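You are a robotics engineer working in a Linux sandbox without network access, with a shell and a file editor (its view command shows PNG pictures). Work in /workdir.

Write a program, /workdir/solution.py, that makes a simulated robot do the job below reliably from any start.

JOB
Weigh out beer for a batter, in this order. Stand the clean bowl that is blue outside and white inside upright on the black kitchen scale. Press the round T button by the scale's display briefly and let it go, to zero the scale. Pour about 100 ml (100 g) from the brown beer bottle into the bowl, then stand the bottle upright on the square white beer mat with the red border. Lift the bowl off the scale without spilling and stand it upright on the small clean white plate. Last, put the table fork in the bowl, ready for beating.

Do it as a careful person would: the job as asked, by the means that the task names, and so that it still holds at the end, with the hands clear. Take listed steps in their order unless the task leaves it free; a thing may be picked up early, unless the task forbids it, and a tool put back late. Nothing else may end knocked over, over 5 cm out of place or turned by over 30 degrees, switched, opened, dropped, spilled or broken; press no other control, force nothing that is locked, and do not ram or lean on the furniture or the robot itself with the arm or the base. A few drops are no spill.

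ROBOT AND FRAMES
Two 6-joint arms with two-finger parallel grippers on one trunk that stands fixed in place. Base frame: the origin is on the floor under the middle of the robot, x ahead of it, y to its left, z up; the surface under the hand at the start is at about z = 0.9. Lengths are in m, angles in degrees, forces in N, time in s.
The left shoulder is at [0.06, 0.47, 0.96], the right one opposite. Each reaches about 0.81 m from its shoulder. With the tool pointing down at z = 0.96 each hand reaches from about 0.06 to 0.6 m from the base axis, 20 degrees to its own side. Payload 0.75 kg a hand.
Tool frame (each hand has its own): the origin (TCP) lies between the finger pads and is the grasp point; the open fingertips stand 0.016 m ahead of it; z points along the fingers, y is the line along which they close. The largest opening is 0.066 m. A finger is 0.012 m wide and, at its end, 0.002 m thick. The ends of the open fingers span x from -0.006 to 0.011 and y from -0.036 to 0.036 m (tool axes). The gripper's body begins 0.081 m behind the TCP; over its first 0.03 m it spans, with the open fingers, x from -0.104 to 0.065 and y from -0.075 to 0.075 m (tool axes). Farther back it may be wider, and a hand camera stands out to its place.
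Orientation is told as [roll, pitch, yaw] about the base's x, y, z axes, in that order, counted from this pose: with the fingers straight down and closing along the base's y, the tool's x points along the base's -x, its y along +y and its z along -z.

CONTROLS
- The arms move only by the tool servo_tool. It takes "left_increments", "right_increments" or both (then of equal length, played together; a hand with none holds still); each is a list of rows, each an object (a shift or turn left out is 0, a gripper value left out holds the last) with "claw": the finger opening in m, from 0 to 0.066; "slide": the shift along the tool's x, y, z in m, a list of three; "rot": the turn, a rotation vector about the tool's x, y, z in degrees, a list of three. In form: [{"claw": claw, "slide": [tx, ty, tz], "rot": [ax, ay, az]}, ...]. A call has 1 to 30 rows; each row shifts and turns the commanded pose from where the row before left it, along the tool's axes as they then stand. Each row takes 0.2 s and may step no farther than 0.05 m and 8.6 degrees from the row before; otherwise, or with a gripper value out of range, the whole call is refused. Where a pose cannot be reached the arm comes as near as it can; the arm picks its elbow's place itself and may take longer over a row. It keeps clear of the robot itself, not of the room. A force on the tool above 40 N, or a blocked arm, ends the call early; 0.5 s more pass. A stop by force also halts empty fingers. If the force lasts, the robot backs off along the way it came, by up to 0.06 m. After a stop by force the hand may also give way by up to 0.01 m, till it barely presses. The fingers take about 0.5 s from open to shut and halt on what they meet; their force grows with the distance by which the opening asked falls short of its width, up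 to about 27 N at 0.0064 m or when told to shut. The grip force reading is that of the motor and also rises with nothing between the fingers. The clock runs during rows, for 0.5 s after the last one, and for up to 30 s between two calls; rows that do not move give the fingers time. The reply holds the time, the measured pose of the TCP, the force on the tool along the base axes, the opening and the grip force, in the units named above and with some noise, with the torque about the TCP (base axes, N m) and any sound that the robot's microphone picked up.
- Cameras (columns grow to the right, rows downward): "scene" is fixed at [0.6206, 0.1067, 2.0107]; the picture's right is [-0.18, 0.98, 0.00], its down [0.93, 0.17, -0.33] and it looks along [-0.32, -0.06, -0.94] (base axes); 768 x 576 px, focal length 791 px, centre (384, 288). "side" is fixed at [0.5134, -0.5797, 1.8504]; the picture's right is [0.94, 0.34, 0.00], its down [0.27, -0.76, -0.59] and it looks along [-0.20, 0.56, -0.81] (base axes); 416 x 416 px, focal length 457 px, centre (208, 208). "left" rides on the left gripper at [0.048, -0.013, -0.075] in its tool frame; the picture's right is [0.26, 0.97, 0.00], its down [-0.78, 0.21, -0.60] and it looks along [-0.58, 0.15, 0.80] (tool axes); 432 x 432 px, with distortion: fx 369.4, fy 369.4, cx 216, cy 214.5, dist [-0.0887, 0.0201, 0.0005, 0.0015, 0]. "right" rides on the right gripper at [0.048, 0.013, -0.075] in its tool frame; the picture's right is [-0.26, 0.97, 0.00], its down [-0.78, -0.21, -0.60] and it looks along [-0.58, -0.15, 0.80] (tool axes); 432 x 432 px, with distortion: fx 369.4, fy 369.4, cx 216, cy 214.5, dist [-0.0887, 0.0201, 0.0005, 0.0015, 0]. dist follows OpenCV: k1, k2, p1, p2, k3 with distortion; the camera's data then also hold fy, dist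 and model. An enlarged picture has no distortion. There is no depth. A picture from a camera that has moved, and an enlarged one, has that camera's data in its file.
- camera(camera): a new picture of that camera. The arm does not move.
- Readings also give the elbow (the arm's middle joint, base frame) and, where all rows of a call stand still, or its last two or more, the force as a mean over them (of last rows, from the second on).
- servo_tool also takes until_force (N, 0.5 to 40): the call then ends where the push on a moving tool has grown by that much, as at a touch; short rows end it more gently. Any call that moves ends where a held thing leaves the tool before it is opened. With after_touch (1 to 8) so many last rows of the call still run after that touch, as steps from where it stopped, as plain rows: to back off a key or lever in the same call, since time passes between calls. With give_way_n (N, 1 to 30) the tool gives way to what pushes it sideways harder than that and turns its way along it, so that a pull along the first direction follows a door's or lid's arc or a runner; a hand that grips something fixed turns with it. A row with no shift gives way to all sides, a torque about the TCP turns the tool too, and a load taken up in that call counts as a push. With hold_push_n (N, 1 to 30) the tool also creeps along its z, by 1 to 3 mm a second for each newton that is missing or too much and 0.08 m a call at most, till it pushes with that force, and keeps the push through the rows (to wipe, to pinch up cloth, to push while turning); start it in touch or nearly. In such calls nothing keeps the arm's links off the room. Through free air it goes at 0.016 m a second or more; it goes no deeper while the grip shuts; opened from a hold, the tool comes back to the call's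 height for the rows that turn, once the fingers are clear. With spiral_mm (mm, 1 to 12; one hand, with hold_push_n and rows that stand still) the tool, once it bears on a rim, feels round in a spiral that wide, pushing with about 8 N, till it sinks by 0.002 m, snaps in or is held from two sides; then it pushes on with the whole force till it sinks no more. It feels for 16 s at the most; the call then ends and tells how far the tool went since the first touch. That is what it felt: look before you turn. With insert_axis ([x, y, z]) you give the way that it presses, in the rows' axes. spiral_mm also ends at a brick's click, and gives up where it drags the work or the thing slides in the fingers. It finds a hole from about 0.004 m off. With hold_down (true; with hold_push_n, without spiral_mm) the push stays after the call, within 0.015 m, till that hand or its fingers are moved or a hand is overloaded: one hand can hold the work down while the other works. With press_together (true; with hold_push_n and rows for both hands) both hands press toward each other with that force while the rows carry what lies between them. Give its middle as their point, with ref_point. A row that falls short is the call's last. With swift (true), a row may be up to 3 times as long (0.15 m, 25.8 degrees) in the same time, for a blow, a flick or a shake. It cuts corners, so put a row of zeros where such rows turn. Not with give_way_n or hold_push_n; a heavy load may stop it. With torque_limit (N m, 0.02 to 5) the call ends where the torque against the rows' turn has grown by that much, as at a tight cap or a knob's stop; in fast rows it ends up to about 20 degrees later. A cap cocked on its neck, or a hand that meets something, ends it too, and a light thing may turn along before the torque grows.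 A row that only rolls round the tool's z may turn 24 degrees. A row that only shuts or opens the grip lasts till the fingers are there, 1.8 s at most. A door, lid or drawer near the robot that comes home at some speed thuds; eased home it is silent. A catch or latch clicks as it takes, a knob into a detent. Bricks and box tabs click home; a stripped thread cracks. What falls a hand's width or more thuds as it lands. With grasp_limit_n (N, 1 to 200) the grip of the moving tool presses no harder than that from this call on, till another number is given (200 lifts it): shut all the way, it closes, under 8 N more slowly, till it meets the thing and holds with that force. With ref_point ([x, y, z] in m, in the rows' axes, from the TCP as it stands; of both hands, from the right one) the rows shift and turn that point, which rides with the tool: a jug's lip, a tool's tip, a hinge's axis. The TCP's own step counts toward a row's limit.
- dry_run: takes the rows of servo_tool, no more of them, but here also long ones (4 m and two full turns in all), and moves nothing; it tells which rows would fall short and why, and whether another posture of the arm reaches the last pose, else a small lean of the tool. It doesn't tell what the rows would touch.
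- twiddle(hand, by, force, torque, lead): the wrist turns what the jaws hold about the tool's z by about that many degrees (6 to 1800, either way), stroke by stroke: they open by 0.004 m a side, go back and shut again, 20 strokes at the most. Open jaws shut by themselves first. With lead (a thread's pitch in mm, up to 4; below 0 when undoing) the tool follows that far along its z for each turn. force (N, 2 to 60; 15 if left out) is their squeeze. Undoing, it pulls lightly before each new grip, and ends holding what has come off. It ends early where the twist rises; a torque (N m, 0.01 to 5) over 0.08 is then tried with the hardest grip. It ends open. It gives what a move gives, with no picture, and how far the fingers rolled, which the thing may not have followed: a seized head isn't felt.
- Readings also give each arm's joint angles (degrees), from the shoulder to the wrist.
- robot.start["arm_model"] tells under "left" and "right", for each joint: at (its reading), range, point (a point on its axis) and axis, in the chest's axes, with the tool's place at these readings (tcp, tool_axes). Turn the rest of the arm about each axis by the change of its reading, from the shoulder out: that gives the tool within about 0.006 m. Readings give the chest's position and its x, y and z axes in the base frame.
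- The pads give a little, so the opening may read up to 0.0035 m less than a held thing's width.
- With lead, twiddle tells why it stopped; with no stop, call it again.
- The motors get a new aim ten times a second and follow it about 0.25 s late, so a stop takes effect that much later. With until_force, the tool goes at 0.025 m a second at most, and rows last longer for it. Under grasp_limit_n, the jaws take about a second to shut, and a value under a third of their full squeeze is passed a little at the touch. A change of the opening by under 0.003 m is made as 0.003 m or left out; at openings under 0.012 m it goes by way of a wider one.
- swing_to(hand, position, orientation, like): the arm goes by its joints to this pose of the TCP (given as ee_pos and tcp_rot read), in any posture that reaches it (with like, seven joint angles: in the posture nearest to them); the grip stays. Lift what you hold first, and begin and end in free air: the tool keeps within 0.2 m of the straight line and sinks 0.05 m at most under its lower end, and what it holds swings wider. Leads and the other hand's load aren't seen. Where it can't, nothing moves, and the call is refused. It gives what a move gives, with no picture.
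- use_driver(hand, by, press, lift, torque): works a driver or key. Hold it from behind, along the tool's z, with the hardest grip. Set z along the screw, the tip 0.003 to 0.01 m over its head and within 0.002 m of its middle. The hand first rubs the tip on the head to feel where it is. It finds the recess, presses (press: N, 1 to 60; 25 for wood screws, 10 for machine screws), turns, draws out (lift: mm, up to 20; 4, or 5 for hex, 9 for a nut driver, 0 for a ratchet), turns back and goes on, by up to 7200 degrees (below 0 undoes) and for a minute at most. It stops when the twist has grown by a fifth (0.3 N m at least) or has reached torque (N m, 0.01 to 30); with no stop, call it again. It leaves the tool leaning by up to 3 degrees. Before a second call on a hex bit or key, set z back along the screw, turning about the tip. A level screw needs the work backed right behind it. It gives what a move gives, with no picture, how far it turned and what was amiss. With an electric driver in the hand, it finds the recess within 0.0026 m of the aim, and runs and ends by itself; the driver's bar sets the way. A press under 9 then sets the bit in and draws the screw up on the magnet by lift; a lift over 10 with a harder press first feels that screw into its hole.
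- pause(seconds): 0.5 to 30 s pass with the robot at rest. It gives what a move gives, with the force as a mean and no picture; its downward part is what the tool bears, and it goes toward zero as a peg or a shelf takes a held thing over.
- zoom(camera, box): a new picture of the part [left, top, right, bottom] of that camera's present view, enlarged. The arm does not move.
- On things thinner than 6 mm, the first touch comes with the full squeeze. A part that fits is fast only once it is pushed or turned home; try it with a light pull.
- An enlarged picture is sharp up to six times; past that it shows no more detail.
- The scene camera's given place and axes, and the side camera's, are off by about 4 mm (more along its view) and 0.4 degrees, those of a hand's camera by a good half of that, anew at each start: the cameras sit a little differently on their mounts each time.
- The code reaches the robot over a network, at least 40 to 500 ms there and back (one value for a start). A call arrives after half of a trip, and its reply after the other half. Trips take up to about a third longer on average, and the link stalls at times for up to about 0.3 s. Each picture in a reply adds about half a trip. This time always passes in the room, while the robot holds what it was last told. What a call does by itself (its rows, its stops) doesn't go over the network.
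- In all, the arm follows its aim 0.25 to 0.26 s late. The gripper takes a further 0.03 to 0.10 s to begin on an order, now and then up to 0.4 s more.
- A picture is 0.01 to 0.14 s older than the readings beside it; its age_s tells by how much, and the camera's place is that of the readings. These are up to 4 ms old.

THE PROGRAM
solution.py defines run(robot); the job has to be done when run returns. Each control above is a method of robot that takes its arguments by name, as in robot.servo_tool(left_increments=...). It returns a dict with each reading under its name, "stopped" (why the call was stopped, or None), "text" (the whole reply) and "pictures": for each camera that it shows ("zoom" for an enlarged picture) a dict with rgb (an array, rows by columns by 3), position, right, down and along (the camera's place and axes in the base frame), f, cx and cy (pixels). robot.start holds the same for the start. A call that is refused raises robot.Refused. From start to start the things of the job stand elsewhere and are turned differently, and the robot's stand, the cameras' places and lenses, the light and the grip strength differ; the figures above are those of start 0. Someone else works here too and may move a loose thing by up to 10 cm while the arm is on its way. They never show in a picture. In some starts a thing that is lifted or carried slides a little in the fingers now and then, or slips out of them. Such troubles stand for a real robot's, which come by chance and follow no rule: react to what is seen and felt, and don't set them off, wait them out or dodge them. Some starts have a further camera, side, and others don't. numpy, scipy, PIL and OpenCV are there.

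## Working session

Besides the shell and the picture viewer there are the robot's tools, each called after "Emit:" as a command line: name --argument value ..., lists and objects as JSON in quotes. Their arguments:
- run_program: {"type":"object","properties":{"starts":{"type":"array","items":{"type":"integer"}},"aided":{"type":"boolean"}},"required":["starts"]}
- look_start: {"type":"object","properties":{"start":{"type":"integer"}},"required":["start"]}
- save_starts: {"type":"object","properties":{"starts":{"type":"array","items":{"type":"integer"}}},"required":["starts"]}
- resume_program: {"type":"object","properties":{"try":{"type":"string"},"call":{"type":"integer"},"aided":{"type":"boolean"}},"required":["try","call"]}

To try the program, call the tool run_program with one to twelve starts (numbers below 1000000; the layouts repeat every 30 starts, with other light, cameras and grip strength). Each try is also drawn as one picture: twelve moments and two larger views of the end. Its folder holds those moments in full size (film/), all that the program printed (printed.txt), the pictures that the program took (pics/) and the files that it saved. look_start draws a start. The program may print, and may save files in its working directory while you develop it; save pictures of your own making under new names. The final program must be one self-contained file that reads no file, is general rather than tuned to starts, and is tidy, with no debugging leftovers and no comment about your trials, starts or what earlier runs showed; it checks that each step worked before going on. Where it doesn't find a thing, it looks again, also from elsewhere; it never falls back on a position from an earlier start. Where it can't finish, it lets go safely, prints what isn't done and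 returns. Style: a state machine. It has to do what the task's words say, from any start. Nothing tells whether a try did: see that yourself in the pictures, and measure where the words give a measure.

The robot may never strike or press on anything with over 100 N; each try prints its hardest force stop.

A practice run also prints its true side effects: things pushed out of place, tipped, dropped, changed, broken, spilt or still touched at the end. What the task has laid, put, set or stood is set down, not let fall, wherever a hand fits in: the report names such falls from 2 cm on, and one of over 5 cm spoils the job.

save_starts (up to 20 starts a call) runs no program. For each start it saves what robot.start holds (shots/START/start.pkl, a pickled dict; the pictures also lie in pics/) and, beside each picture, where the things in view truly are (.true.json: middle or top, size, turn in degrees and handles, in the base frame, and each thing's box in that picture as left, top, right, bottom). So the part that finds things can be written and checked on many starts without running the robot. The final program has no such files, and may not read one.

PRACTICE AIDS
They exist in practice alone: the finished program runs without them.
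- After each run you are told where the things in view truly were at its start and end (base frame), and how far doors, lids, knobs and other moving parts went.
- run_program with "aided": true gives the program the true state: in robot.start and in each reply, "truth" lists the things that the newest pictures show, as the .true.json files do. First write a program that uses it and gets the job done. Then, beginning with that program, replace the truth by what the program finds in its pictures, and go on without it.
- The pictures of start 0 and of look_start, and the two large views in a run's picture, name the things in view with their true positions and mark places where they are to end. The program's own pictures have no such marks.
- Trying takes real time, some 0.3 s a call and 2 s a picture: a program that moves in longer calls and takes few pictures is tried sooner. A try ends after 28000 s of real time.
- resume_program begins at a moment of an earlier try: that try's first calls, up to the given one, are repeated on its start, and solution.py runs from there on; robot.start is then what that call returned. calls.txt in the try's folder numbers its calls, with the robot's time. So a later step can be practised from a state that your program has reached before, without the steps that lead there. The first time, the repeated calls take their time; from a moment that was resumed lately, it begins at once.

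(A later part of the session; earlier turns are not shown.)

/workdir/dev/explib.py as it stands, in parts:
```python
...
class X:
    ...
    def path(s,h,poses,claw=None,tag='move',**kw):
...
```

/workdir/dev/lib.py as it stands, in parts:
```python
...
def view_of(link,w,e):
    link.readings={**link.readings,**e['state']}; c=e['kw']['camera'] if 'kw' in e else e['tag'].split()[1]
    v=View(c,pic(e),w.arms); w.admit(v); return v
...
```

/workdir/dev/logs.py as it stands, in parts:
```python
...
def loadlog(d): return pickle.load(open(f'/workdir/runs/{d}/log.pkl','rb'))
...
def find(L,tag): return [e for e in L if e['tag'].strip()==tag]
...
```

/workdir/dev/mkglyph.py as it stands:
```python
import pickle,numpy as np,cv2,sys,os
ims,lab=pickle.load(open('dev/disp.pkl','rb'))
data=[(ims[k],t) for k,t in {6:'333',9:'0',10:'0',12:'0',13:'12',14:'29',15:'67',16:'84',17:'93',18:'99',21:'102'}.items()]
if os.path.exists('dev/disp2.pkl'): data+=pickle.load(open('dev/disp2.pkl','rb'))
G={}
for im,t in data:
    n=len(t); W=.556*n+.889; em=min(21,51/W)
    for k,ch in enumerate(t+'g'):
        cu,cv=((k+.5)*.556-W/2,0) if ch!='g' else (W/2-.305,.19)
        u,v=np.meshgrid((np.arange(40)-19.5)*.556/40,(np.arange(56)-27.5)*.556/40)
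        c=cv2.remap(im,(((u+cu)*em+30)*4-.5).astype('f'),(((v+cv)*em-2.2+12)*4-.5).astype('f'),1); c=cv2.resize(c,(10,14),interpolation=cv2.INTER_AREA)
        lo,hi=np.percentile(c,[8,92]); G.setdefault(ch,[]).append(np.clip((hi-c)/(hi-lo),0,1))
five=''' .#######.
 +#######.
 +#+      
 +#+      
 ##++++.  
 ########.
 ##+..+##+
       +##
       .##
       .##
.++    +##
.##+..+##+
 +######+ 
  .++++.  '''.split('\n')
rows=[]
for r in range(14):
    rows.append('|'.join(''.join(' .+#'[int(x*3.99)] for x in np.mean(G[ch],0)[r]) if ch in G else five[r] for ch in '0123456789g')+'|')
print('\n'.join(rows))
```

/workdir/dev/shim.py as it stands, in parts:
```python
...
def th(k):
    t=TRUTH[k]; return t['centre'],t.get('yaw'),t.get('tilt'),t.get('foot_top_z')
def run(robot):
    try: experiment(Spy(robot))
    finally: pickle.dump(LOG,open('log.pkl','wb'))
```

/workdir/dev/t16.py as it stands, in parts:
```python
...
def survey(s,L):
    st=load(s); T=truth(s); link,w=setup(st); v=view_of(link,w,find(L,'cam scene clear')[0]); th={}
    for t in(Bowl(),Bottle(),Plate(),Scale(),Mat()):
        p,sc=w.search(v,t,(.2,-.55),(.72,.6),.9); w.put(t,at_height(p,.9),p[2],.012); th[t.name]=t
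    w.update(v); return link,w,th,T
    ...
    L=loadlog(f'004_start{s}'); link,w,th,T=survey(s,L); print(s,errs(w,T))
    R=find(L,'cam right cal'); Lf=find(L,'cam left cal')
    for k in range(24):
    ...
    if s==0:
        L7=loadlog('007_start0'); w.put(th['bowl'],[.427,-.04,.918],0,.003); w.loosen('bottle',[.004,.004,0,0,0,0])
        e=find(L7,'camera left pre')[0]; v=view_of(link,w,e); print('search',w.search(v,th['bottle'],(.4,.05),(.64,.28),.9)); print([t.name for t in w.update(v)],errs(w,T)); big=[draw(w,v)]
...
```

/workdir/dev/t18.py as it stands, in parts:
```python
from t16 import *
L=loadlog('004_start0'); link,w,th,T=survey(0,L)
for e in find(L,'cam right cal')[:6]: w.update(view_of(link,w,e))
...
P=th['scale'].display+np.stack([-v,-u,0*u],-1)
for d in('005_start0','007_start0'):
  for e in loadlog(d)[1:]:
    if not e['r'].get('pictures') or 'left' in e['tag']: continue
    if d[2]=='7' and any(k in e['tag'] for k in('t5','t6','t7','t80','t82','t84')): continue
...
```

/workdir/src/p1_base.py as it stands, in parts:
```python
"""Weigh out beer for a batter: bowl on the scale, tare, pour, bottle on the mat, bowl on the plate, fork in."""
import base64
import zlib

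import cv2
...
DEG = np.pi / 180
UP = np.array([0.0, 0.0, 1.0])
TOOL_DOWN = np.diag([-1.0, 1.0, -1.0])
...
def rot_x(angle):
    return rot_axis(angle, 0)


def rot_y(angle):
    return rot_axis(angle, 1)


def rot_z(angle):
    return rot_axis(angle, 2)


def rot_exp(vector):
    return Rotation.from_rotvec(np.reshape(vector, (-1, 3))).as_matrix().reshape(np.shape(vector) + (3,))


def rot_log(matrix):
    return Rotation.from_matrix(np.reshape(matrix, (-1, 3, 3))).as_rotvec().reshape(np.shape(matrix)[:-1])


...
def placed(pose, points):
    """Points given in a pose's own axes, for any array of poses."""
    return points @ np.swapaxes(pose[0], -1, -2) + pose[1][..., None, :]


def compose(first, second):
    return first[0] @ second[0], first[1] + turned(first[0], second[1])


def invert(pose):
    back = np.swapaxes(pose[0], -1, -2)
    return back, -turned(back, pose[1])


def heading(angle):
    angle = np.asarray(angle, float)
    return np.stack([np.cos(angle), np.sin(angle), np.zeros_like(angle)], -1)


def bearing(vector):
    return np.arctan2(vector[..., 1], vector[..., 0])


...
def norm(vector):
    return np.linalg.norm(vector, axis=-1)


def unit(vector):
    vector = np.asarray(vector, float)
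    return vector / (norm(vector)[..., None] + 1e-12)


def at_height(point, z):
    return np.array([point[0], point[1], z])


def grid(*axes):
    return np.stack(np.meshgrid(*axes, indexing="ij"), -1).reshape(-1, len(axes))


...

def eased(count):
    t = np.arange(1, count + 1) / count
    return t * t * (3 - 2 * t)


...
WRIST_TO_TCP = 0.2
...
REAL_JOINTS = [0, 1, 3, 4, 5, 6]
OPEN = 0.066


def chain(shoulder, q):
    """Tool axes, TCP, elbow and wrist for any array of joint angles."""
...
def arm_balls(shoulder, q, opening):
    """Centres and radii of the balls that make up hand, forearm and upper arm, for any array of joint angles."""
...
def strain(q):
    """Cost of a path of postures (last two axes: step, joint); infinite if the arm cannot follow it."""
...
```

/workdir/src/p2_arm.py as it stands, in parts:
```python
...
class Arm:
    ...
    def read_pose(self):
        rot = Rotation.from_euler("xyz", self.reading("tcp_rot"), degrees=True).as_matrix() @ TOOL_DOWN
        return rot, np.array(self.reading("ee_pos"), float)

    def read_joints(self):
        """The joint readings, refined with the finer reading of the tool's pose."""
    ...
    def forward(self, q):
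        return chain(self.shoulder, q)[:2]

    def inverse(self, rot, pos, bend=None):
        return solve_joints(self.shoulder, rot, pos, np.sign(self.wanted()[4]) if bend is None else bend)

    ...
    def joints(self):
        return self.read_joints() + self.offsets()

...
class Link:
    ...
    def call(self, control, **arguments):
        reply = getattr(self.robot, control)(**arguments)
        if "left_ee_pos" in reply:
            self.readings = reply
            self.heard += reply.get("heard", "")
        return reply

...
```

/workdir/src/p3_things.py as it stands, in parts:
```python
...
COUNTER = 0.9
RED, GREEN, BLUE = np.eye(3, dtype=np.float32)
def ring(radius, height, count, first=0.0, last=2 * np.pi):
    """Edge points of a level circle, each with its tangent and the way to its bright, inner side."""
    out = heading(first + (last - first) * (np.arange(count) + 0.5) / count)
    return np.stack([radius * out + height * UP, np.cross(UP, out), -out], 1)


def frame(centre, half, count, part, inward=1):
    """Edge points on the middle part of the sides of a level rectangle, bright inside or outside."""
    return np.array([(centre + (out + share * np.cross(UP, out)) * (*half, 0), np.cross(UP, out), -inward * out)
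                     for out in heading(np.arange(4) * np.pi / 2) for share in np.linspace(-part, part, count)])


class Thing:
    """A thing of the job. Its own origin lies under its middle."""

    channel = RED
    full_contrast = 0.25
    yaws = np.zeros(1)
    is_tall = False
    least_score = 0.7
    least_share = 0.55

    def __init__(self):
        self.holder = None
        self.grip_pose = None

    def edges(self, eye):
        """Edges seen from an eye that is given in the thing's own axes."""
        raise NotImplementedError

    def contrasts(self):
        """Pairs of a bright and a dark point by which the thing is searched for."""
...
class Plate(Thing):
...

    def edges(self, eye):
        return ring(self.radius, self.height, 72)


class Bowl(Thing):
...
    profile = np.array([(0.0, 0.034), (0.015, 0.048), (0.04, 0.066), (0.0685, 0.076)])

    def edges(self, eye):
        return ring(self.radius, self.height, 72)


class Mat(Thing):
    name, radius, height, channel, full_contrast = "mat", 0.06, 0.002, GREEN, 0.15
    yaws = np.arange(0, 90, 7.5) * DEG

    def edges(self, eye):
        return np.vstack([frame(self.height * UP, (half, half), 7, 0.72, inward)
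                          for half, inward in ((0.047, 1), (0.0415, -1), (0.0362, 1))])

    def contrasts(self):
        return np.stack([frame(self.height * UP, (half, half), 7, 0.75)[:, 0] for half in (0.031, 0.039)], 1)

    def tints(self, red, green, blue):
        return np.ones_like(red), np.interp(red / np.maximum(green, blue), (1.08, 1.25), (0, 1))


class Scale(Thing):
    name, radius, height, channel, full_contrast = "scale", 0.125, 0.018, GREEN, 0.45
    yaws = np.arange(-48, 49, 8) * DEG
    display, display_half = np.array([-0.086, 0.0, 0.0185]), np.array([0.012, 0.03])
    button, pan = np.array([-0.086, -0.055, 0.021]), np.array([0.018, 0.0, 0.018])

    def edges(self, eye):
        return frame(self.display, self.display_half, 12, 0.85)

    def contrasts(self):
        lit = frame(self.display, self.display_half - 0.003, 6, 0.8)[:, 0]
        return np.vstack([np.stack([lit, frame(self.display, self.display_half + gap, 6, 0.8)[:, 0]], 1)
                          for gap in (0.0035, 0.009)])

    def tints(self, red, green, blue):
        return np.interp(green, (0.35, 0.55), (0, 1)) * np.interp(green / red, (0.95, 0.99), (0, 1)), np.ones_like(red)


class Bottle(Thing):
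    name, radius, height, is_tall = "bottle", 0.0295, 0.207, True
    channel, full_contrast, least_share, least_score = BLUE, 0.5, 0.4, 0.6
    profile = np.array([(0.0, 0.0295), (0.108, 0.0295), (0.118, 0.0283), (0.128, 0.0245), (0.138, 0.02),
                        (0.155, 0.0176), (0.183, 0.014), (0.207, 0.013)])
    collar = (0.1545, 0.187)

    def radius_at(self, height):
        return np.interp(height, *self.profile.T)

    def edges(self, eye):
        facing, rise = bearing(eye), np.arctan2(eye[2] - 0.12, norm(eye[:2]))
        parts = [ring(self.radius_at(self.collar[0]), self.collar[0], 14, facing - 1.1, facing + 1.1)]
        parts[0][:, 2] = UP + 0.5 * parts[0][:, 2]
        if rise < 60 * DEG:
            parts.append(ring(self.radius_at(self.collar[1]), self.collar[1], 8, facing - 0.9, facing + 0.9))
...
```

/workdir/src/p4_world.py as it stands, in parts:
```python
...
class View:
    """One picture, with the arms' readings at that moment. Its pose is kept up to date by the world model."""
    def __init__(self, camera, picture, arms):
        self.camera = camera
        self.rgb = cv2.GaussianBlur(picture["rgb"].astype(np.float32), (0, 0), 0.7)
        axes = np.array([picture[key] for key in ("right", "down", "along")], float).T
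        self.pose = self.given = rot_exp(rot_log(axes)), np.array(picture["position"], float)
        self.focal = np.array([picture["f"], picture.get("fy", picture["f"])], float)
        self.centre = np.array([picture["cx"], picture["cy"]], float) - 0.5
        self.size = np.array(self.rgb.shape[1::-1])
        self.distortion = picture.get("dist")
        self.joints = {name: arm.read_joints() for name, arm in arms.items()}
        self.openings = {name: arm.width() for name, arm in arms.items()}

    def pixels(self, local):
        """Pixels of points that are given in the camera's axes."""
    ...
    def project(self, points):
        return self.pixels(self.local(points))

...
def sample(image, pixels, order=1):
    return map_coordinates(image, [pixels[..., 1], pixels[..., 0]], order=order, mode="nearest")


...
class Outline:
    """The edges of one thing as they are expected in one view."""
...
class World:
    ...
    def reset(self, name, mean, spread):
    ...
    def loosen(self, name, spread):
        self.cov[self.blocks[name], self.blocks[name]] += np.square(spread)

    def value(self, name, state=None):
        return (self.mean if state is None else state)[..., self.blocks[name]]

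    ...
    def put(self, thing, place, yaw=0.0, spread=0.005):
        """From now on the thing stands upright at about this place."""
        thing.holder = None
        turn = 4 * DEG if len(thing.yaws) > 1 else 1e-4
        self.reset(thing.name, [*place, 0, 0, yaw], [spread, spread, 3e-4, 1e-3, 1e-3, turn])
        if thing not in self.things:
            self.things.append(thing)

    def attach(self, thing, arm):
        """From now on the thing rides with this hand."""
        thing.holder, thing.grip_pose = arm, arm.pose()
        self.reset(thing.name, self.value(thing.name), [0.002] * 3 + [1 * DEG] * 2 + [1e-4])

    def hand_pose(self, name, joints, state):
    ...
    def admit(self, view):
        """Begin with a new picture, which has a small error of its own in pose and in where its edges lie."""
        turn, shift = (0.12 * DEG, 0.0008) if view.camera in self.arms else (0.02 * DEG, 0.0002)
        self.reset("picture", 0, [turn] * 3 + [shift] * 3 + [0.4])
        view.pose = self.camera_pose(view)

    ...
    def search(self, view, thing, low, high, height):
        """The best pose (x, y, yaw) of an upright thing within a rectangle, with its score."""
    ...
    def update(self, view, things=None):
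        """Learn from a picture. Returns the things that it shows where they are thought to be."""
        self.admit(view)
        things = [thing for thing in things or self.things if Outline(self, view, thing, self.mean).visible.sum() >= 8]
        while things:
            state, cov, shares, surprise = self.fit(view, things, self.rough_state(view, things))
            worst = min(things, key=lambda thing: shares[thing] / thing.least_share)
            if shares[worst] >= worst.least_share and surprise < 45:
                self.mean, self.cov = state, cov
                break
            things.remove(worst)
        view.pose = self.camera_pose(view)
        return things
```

```bash
cd /workdir && python3 - <<'E'
import subprocess
s=open('src/p3_things.py').read()
s=s.replace('''    def __init__(self):
        self.holder = None
        self.grip_pose = None
''','''    def __init__(self):
        self.holder = None
        self.grip_pose = None
        self.last_stand = None

    def posts(self):
        """Upright cylinders (x, y, radius, top) that hold the thing, in its own axes."""
        return [(0, 0, self.radius, self.height)]
''')
s=s.replace('''    profile = np.array([(0.0, 0.034), (0.015, 0.048), (0.04, 0.066), (0.0685, 0.076)])

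    def edges(self, eye):
        return ring(self.radius, self.height, 72)
''','''    profile = np.array([(0.0, 0.034), (0.015, 0.048), (0.04, 0.066), (0.0685, 0.076)])
    balls = np.vstack([np.c_[ring(0.052, 0.04, 8)[:, 0], np.full(8, 0.028)], (0, 0, 0.03, 0.04)])
    wall_lean, opening, held_width = 15 * DEG, 0.042, (0.003, 0.022)

    def edges(self, eye):
        return ring(self.radius, self.height, 72)

    def grasp(self, side, flip, pitch):
        """The tool's pose, from the bowl's foot, for a pinch across the rim on that side."""
        wall = rot_z(side) @ rot_y(self.wall_lean)
        return (wall @ rot_z(flip * np.pi / 2) @ TOOL_DOWN @ rot_y(pitch),
                0.0725 * heading(side) + self.height * UP - 0.012 * wall[..., 2])
''')
s=s.replace('''    def edges(self, eye):
        return frame(self.display, self.display_half, 12, 0.85)
''','''    def posts(self):
        return [(x, y, 0.06, self.height) for x in (-0.06, 0.0, 0.06) for y in (-0.035, 0.035)]

    def edges(self, eye):
        return frame(self.display, self.display_half, 12, 0.85)
''')
s=s.replace('''    def radius_at(self, height):''','''    balls = np.array([(0, 0, height, radius) for height, radius in (
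        (0.022, 0.034), (0.06, 0.032), (0.1, 0.032), (0.14, 0.022), (0.17, 0.018), (0.196, 0.016))])
    opening, held_width = OPEN, (0.05, 0.063)

    def posts(self):
        return [(0, 0, self.radius, 0.13), (0, 0, 0.018, self.height)]

    def grasp(self, side, pitch):
        """The tool's pose, from the bottle's foot, for a grip round the body that points that way."""
        return rot_z(side) @ rot_y(pitch - np.pi / 2) @ TOOL_DOWN, 0.09 * UP + 0 * heading(side)

    def radius_at(self, height):''').replace("collar = (0.1545, 0.187)\n\n    balls","collar = (0.1545, 0.187)\n    balls")
s+='''class Fork(Thing):
    """Its x runs toward the tines."""

    name, radius, height = "fork", 0.1, 0.014
    yaws = np.arange(0, 360, 4) * DEG
    least_score = 0.4
    # Along the fork: place, half width and height, in millimetres.
    profile = np.array([(-102, 0, 2), (-100, 4.5, 2), (-96, 7.5, 2), (-88, 9, 2.5), (-75, 8.5, 4), (-60, 7.3, 6.3),
                        (-40, 5.8, 9.3), (-20, 4.5, 11.5), (0, 3.3, 11.8), (10, 3, 10.8), (20, 3.8, 8.5), (25, 6.5, 7),
                        (30, 10.5, 5.3), (35, 12.5, 4), (45, 13.2, 2.5), (60, 12.5, 3), (80, 10.3, 7.5),
                        (101, 7.5, 13.5)]) / 1000
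    balls = np.array([(x, 0, 0.008, 0.013) for x in np.linspace(-0.093, 0.093, 7)])
    tips = np.array([0.101, 0.0, 0.0125])
    opening, held_width = 0.032, (0.0012, 0.016)

    def posts(self):
        return []

    def grasp(self, flip, pitch):
        """The tool's pose, in the fork's axes, for a pinch across the neck with the fingertips just off the counter."""
        rot = rot_y(pitch) @ rot_z((1 - flip) * np.pi / 2) @ TOOL_DOWN
        lift = 0.0025 + 0.007 * np.abs(np.sin(pitch))
        return rot, lift[..., None] * UP + (0.003, 0, 0) - rot @ FINGERTIP

    def lying_in_bowl(self, way):
        """Its pose, from the bowl's foot, with the tines low on the far wall and the handle on the rim."""
        rot = rot_z(way) @ rot_y(26 * DEG)
        return rot, 0.042 * heading(way) + 0.02 * UP - rot @ self.tips


'''
open('src/p3_things.py','w').write(s)

s=open('src/p1_base.py').read()
s=s.replace("OPEN = 0.066\n","OPEN = 0.066\nFINGERTIP = np.array([0.0025, 0.0, 0.016])\nFINGER_BALLS, HAND_BALLS = 8, 21\n")
s=s.replace('''def eased(count):
    t = np.arange(1, count + 1) / count
    return t * t * (3 - 2 * t)
''','''def smooth(t):
    t = np.clip(t, 0, 1)
    return t * t * (3 - 2 * t)


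def eased(count):
    return smooth(np.arange(1, count + 1) / count)
''')
s=s.replace("import base64\nimport zlib\n","import copy\n")
open('src/p1_base.py','w').write(s)

s=open('src/p4_world.py').read()
s=s.replace('''        thing.holder = None
        turn =''','''        thing.holder = None
        turn =''')
s=s.replace('''    def attach(self, thing, arm):
        """From now on the thing rides with this hand."""
        thing.holder, thing.grip_pose = arm, arm.pose()
        self.reset(thing.name, self.value(thing.name), [0.002] * 3 + [1 * DEG] * 2 + [1e-4])
''','''    def attach(self, thing, arm, shift):
        """From now on the thing rides with this hand, whose closing has shifted it a little."""
        thing.last_stand = self.place(thing)
        thing.holder, thing.grip_pose = arm, arm.pose()
        self.reset(thing.name, self.value(thing.name) + np.r_[shift, 0, 0, 0], [0.002] * 3 + [1 * DEG] * 2 + [1e-4])

    def load_of(self, arm):
        return next((thing for thing in self.things if thing.holder is arm), None)

    def in_hand(self, thing):
        """A held thing's pose in the tool's axes."""
        return compose(invert(thing.holder.pose()), self.pose(thing))
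''')
s=s.replace('''        things = [thing for thing in things or self.things if Outline(self, view, thing, self.mean).visible.sum() >= 8]
''','''        things = things or [thing for thing in self.things if thing.holder is None and thing.has_edges]
        things = [thing for thing in things if Outline(self, view, thing, self.mean).visible.sum() >= 8]
''')
open('src/p4_world.py','w').write(s)
s=open('src/p3_things.py').read()
s=s.replace("    is_tall = False\n","    is_tall = False\n    has_edges = True\n").replace('"fork", 0.1, 0.014\n','"fork", 0.1, 0.014\n    has_edges = False\n')
open('src/p3_things.py','w').write(s)

art=subprocess.run('python3 dev/mkglyph.py',shell=True,capture_output=True,text=True).stdout
open('src/p5_display.py','w').write('''# ---------------------------------------------------------------- the scale's display

GLYPH_ART = """\\
'''+art.rstrip('\n')+'''"""
GLYPHS = [cv2.GaussianBlur(cv2.resize(np.float32([[" .+#".index(mark) for mark in line.split("|")[index]]
                                                  for line in GLYPH_ART.split("\\n")]), (20, 28)), (0, 0), 0.7)
          for index in range(11)]
DIGIT_WIDTH = 0.556


def read_display(view, scale_pose):
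    """The grams on the display, or None if they cannot be read for sure. The text is centred and shrinks to fit."""
    image = view.rgb @ GREEN
    cell = grid(np.arange(36) - 17.5, np.arange(28) - 13.5) * DIGIT_WIDTH / 20

    def likeness(across, down, size):
        flat = (cell + (down, across)) * size - (0.0022, 0)
        ink = -sample(image, view.project(placed(scale_pose, Scale.display - np.c_[flat, np.zeros(len(flat))])))
        return np.array([cv2.matchTemplate(ink.reshape(36, 28), glyph, cv2.TM_CCOEFF_NORMED).max() for glyph in GLYPHS])

    readings = []
    for count in (1, 2, 3):
        width = DIGIT_WIDTH * count + 0.889
        size = min(0.021, 0.051 / width)
        digits = np.array([likeness((k + 0.5) * DIGIT_WIDTH - width / 2, 0, size)[:10] for k in range(count)])
        ranked = np.sort(digits)
        fit = min(ranked[:, -1].min(), likeness(width / 2 - 0.305, 0.19, size)[10])
        if fit > 0.8 and (ranked[:, -1] - ranked[:, -2]).min() > 0.02:
            readings.append((fit, int("".join(map(str, digits.argmax(1))))))
    return max(readings)[1] if readings else None


''')
E
cat > src/p6_eyes.py <<'E'
# ---------------------------------------------------------------- looking for things

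NEAR_CORNER, FAR_CORNER = np.array([0.18, -0.6]), np.array([0.74, 0.62])


class Eyes:
    """Takes pictures and finds things in them."""

    def __init__(self, link, world):
        self.link, self.world = link, world
        self.first = {name: View(name, picture, world.arms) for name, picture in link.robot.start["pictures"].items()}
        self.fixed = [name for name in ("scene", "side") if name in self.first]
        self.mounts = {name: compose(invert(arm.read_pose()), self.first[name].given)
                       for name, arm in world.arms.items()}

    def preview(self, camera):
        """What is known of a picture before it is taken."""
        view = copy.copy(self.first[camera])
        view.note_arms(self.world.arms)
        if camera in self.mounts:
            view.given = compose(self.world.arms[camera].read_pose(), self.mounts[camera])
        self.world.admit(view)
        return view

    def take(self, camera, around=None, reach=0.0):
        """A new picture; with around, enlarged to that reach round this point."""
        arguments = {}
        if around is not None:
            view = self.preview(camera)
            local = view.local(around)
            half = np.maximum(reach * view.focal[0] / max(local[2], 0.05), view.size.min() / 12)
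            half = half * view.size / view.size.min()
            if (half < 0.45 * view.size).all():
                centre = np.clip(view.pixels(local), half, view.size - half)
                arguments["box"] = [int(round(edge)) for edge in (*(centre - half), *(centre + half))]
        reply = self.link.call("zoom" if arguments else "camera", camera=camera, **arguments)
        view = View(camera, reply["pictures"]["zoom" if arguments else camera], self.world.arms)
        self.world.admit(view)
        return view

    def visible_share(self, camera, thing):
        return Outline(self.world, self.preview(camera), thing, self.world.mean).visible.mean()

    def sees(self, view, thing):
        """Whether the picture shows the thing about where it is thought to be; the estimate is refined if so."""
        self.world.loosen(thing.name, [0.002, 0.002, 0, 0, 0, 1 * DEG * (len(thing.yaws) > 1)])
        return thing in self.world.update(view)

    def discovers(self, view, thing, low, high, heights):
        """Search a rectangle for the thing, and take it as found if its edges fit there."""
        world = self.world
        guesses = [(*world.search(view, thing, low, high, height), height) for height in heights]
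        for pose, score, height in sorted(guesses, key=lambda guess: -guess[1]):
            if score > thing.least_score:
                before = world.mean.copy(), world.cov.copy(), list(world.things), dict(world.blocks)
                world.put(thing, at_height(pose, world.support(thing, pose[:2])), pose[2], 0.006)
                if thing in world.update(view):
                    return True
                world.mean, world.cov, world.things, world.blocks = before
        return False

    def spots(self, camera, thing):
        """Look at a thing with one camera; where it is not as it was, search round that place."""
        place = self.world.place(thing)
        view = self.take(camera, *((place + thing.height * UP / 2, 0.2) if camera in self.fixed else ()))
        return self.sees(view, thing) or self.discovers(view, thing, place[:2] - 0.13, place[:2] + 0.13,
                                                        sorted({round(place[2], 3), COUNTER}))

    def confirm(self, thing, tries=3):
        """Look at a thing with the cameras that show most of it. None means that none of them can show it."""
        shares = {camera: self.visible_share(camera, thing) for camera in self.first}
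        worth = {camera: share + (0.25 if camera == "scene" else 0) for camera, share in shares.items() if share > 0.4}
        if not worth:
            return None
        return any(self.spots(camera, thing) for camera in sorted(worth, key=worth.get, reverse=True)[:tries])

    def scan(self, camera, thing, whole):
        """Search the whole counter: in the camera's whole picture first, then in enlarged parts of it."""
        world = self.world
        heights = [COUNTER]
        if self.discovers(whole, thing, NEAR_CORNER, FAR_CORNER, heights):
            if camera not in self.fixed or self.sees(self.take(camera, world.place(thing), 0.2), thing):
                return True
            world.things.remove(thing)
        if camera in self.fixed:
            for y in (0.15, -0.15, 0.42, -0.42):
                centre = np.array([0.45, y, COUNTER])
                if self.discovers(self.take(camera, centre, 0.28), thing, centre[:2] - 0.26, centre[:2] + 0.26, heights):
                    return True
        return False

    def grams(self, camera, scale, refit=True):
        view = self.take(camera, self.world.place(scale, scale.display), 0.05)
        grams = None if refit else read_display(view, self.world.pose(scale))
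        if grams is None and self.world.update(view, [scale]):
            grams = read_display(view, self.world.pose(scale))
        return grams


E
cat > src/p7_plan.py <<'E'
# ---------------------------------------------------------------- planning

MAST = (0.0, 0.0, 0.05, 2.5)
BACK_HEIGHT = 1.03


def crowding(gaps, wanted=0.035):
    """Cost of the least gaps (last axis) to a number of obstacles."""
    return np.where(gaps.min(-1) > 0.003, ((np.maximum(wanted - gaps, 0) / 0.012) ** 2).sum(-1), np.inf)


def ball_gaps(centres, radii, others, other_radii):
    return norm(centres[..., None, :] - others[..., None, :, :]) - radii[:, None] - other_radii


class Planner:
    """Chooses postures and ways that keep clear of the things, the back of the counter and the robot itself."""

    def __init__(self, world):
        self.world = world
        self.back = FAR_CORNER[0]

    def balls(self, arm, q, opening, grip=None, load=None):
        centres, radii = arm_balls(arm.shoulder, q, opening)
        if load is None:
            return centres, radii
        held = placed(compose(arm.forward(q), grip), load.balls[:, :3])
        return np.concatenate([centres, held], -2), np.r_[radii, load.balls[:, 3]]

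    def balls_now(self, arm, q=None):
        """The balls of an arm and its load, as it stands or in other postures."""
        load = self.world.load_of(arm)
        return self.balls(arm, arm.joints() if q is None else q, arm.width(), load and self.world.in_hand(load), load)

    def post_gaps(self, thing, centres, radii):
        posts = np.array(thing.posts() if thing else [MAST], float).reshape(-1, 4)
        if thing:
            posts[:, [0, 1, 3]] = placed(self.world.pose(thing), posts[:, [0, 1, 3]])
        aside = np.maximum(norm(centres[..., None, :2] - posts[:, :2]) - posts[:, 2], 0)
        return np.hypot(aside, np.maximum(centres[..., 2:] - posts[:, 3], 0)).min(-1, initial=1) - radii

    def cost(self, arm, q, balls, touch=(), ignore=(), avoid=None):
        """Cost of each path of postures (path, step, joint). The fingers may touch some things; some do not count."""
        total = strain(q)
        able = np.isfinite(total)
        centres, radii = balls(q[able])
        index = np.arange(len(radii))
        fingers, arm_end = index < FINGER_BALLS, HAND_BALLS + 11
        outer = (index <= HAND_BALLS) | (index >= arm_end)
        moving = (index < arm_end - 2) | outer
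        gaps = [np.where(fingers & bool(touch) | ~moving, 1, centres[..., 2] - radii - COUNTER),
                np.hypot(np.maximum(self.back - centres[..., 0], 0),
                         np.maximum(centres[..., 2] - BACK_HEIGHT, 0)) - radii + 0.015]
        gaps += [np.where(fingers & (thing in touch), 1, self.post_gaps(thing, centres, radii))
                 for thing in self.world.things + [None] if thing not in ignore and not (thing and thing.holder)]
        own = slice(arm_end - 4, arm_end)
        gaps.append(ball_gaps(centres[..., outer, :], radii[outer], centres[..., own, :], radii[own]).min(-1))
        other = next(other for other in self.world.arms.values() if other is not arm)
        gaps.append(ball_gaps(centres, radii, *(avoid or self.balls_now(other))).min(-1) - 0.01)
        total[able] += crowding(np.stack([gap.min((-1, -2)) for gap in gaps], -1))
        return total

    def reach_cost(self, arm, pose, bend, opening, steps, **options):
        """Postures and cost for an array of tool poses, each with some shifted copies (pose, step, xyz)."""
        rot, pos = pose
        shifted = pos[:, None] + np.stack(np.broadcast_arrays(0 * pos, *steps), 1)
        q = arm.inverse(np.repeat(rot[:, None], shifted.shape[1], 1), shifted, bend)
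        return q, self.cost(arm, q, lambda some: self.balls(arm, some, opening), **options)

    def route(self, arm, goal, pace, turn):
        """Rows of a clear way to a posture, or None. A load turns about the upright only."""
        start, t = arm.wanted(), np.linspace(0, 1, 41)
        first, last = arm.forward(start)[0], arm.forward(goal)[0]
        loaded = self.world.load_of(arm) is not None
        change = last @ first.T
        yaw = np.arctan2(change[1, 0] - change[0, 1], change[0, 0] + change[1, 1])
        options = grid([0, 0.03, 0.07, 0.12, 0.18, 0.26], [0, 0.2], [yaw, yaw - np.copysign(2 * np.pi, yaw)][:1 + loaded])
        paths = []
        for lift, wait, spin in options:
            share = smooth((t - wait) / (1 - 2 * wait))
            rot, _, _, wrist = chain(arm.shoulder, start + share[:, None] * (goal - start))
            if loaded:
                rest = rot_log((rot_z(spin) @ first).T @ last)
                rot = rot_z(share * spin) @ first @ rot_exp(share[:, None] * rest)
            hop = lift * smooth(np.minimum(t, 1 - t) / (0.5 - wait))
            paths.append(arm.inverse(rot, wrist + rot[..., 2] * WRIST_TO_TCP + hop[:, None] * UP))
        paths = np.array(paths)
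        costs = self.cost(arm, paths[:, 3:], lambda some: self.balls_now(arm, some)) + 5 * options[:, 0] + options[:, 1]
        if not np.isfinite(costs.min()):
            return None
        return self.paced(arm, paths[costs.argmin()], pace, turn)

    def paced(self, arm, path, pace, turn):
        """The same path in rows that start and end softly."""
        rot, pos = arm.forward(path)
        effort = np.r_[0, np.cumsum(np.max([norm(np.diff(pos, axis=0)) / pace,
                                            norm(rot_log(np.swapaxes(rot[:-1], 1, 2) @ rot[1:])) / (turn * DEG),
                                            np.abs(np.diff(path, axis=0)).max(1) / (1.3 * turn * DEG)], 0) + 1e-9)]
        wanted = effort[-1] * eased(int(1.5 * effort[-1]) + 2)
        return np.stack([np.interp(wanted, effort, joint) for joint in path.T], 1)

    def viewpoints(self, arm, mount, point, distances, wish=(0, 0), avoid=None):
        """Postures from which the hand's camera has a clear view of a point, the best first.

        The wish is the hand's yaw, counted from the way the arm points, and its lean.
        """
        yaw, lean, roll, distance = grid(np.arange(-90, 91, 15) * DEG, np.arange(-40, 31, 10) * DEG,
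                                         np.array([-20, 0, 20]) * DEG, distances).T
        rot = rot_z(bearing(point - arm.shoulder) + yaw) @ rot_y(lean) @ rot_x(roll) @ TOOL_DOWN
        eye = point - rot @ mount[0] @ unit([0, -0.22, 1]) * distance[:, None]
        q, cost = self.reach_cost(arm, (rot, eye - rot @ mount[1]), 1, OPEN, [], avoid=avoid)
        able = np.flatnonzero(np.isfinite(cost))
        ray = point + np.linspace(0.05, 0.9, 12)[:, None] * (eye[able] - point)[:, None]
        width = np.linspace(0.025, 0.005, 12)
        other = next(other for other in self.world.arms.values() if other is not arm)
        gaps = [ball_gaps(ray, width, *(avoid or self.balls_now(other))).min((1, 2))]
        gaps += [self.post_gaps(thing, ray, 0).min(1) for thing in self.world.things if thing.is_tall
                 and not thing.holder and norm((self.world.place(thing) - point)[:2]) > thing.radius]
        cost = cost[able] + ((np.maximum(0.02 - np.stack(gaps, -1), 0) / 0.008) ** 2).sum(-1) + (
            ((yaw - wish[0]) / 0.7) ** 2 + ((lean - wish[1]) / 0.4) ** 2 + (roll / 0.5) ** 2
            + ((distance - distances[0]) / 0.08) ** 2)[able]
        return q[able[np.argsort(cost)], 0]


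E
python3 - <<'E'
s=open('/workdir/src/p4_world.py').read()
s=s.replace('''        self.joints = {name: arm.read_joints() for name, arm in arms.items()}
''','''        self.note_arms(arms)

    def note_arms(self, arms):
        self.joints = {name: arm.read_joints() for name, arm in arms.items()}
''')
s=s.replace('''    def attach(self''','''    def support(self, thing, spot):
        """The height of what a thing would stand on at this spot."""
        return max([COUNTER] + [COUNTER + other.floor for other in self.things
                                if other.floor and thing.stands_on_things
                                and norm(self.place(other, other.seat)[:2] - spot) < other.seat_radius])

    def attach(self''')
open('/workdir/src/p4_world.py','w').write(s)
s=open('/workdir/src/p3_things.py').read()
s=s.replace("    has_edges = True\n","    has_edges = True\n    stands_on_things = False\n    floor, seat, seat_radius = 0.0, np.zeros(3), 0.0\n")
s=s.replace('''    name, radius, height, floor = "plate", 0.0997, 0.0203, 0.006
''','''    name, radius, height = "plate", 0.0997, 0.0203
    floor, seat, seat_radius = 0.006, 0.006 * UP, 0.06
''')
s=s.replace('''"mat", 0.06, 0.002, GREEN, 0.15
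''','''"mat", 0.06, 0.002, GREEN, 0.15
    floor, seat, seat_radius = 0.002, 0.002 * UP, 0.05
''')
s=s.replace('''    button, pan = np.array([-0.086, -0.055, 0.021]), np.array([0.018, 0.0, 0.018])
''','''    button = np.array([-0.086, -0.055, 0.021])
    floor, seat, seat_radius = 0.018, np.array([0.018, 0.0, 0.018]), 0.085
''')
s=s.replace('''    name, radius, height, is_tall = "bowl", 0.0734, 0.0685, True
''','''    name, radius, height = "bowl", 0.0734, 0.0685
    is_tall = stands_on_things = True
''').replace('''    name, radius, height, is_tall = "bottle", 0.0295, 0.207, True
''','''    name, radius, height = "bottle", 0.0295, 0.207
    is_tall = stands_on_things = True
''')
open('/workdir/src/p3_things.py','w').write(s)
E
cat > dev/t19.py <<'E'
from t16 import *
L=loadlog('004_start0'); link,w,th,T=survey(0,L)
for e in find(L,'cam right cal')[:6]: w.update(view_of(link,w,e))
w.put(th['bowl'],[.427,-.04,.918],0,.004); w.things.remove(th['bottle']); out=[]
for d in('005_start0','007_start0'):
  for e in loadlog(d)[1:]:
    if not e['r'].get('pictures') or 'left' in e['tag'] or 't5' in e['tag'] or 't6' in e['tag'] or 't7' in e['tag']: continue
    vw=view_of(link,w,e); seen=w.update(vw)
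    if th['scale'] in seen: out.append((e['tag'],read_display(vw,w.pose(th['scale']))))
print(out)
# mast
c=load(0)['pictures']['scene']; v=View('scene',c,w.arms); d=v.given[0]@np.r_[(np.array([408,58])-v.centre)/v.focal,1]
for z in(.87,.9,.92): print(v.given[1]+d*(z-v.given[1][2])/d[2])
E
python3 dev/t19.py
```

```text
[('cam scene ', 0), ('zoom scene low', None), ('zoom scene low', None), ('zoom scene low', None), ('zoom scene low', None), ('cam scene ', 333), ('cam right btn', 333), ('zoom scene pressed', None), ('zoom scene after', 0), ('cam right ', 0), ('camera right 55', 0), ('zoom side 55', 0), ('camera right t80', 0), ('camera right t82', 0), ('camera right t84', 0), ('camera right t86', 0), ('camera right t88', 12), ('camera right t90', 29), ('camera right w0', 67), ('camera right w1', 84), ('camera right w2', 93), ('camera right w3', 99), ('zoom scene end', None), ('zoom side end', 100), ('camera right back', 102), ('camera scene mat', 102)]
[-0.1806  0.0002  0.87  ]
[-0.1596  0.003   0.9   ]
[-0.1455  0.0049  0.92  ]
```

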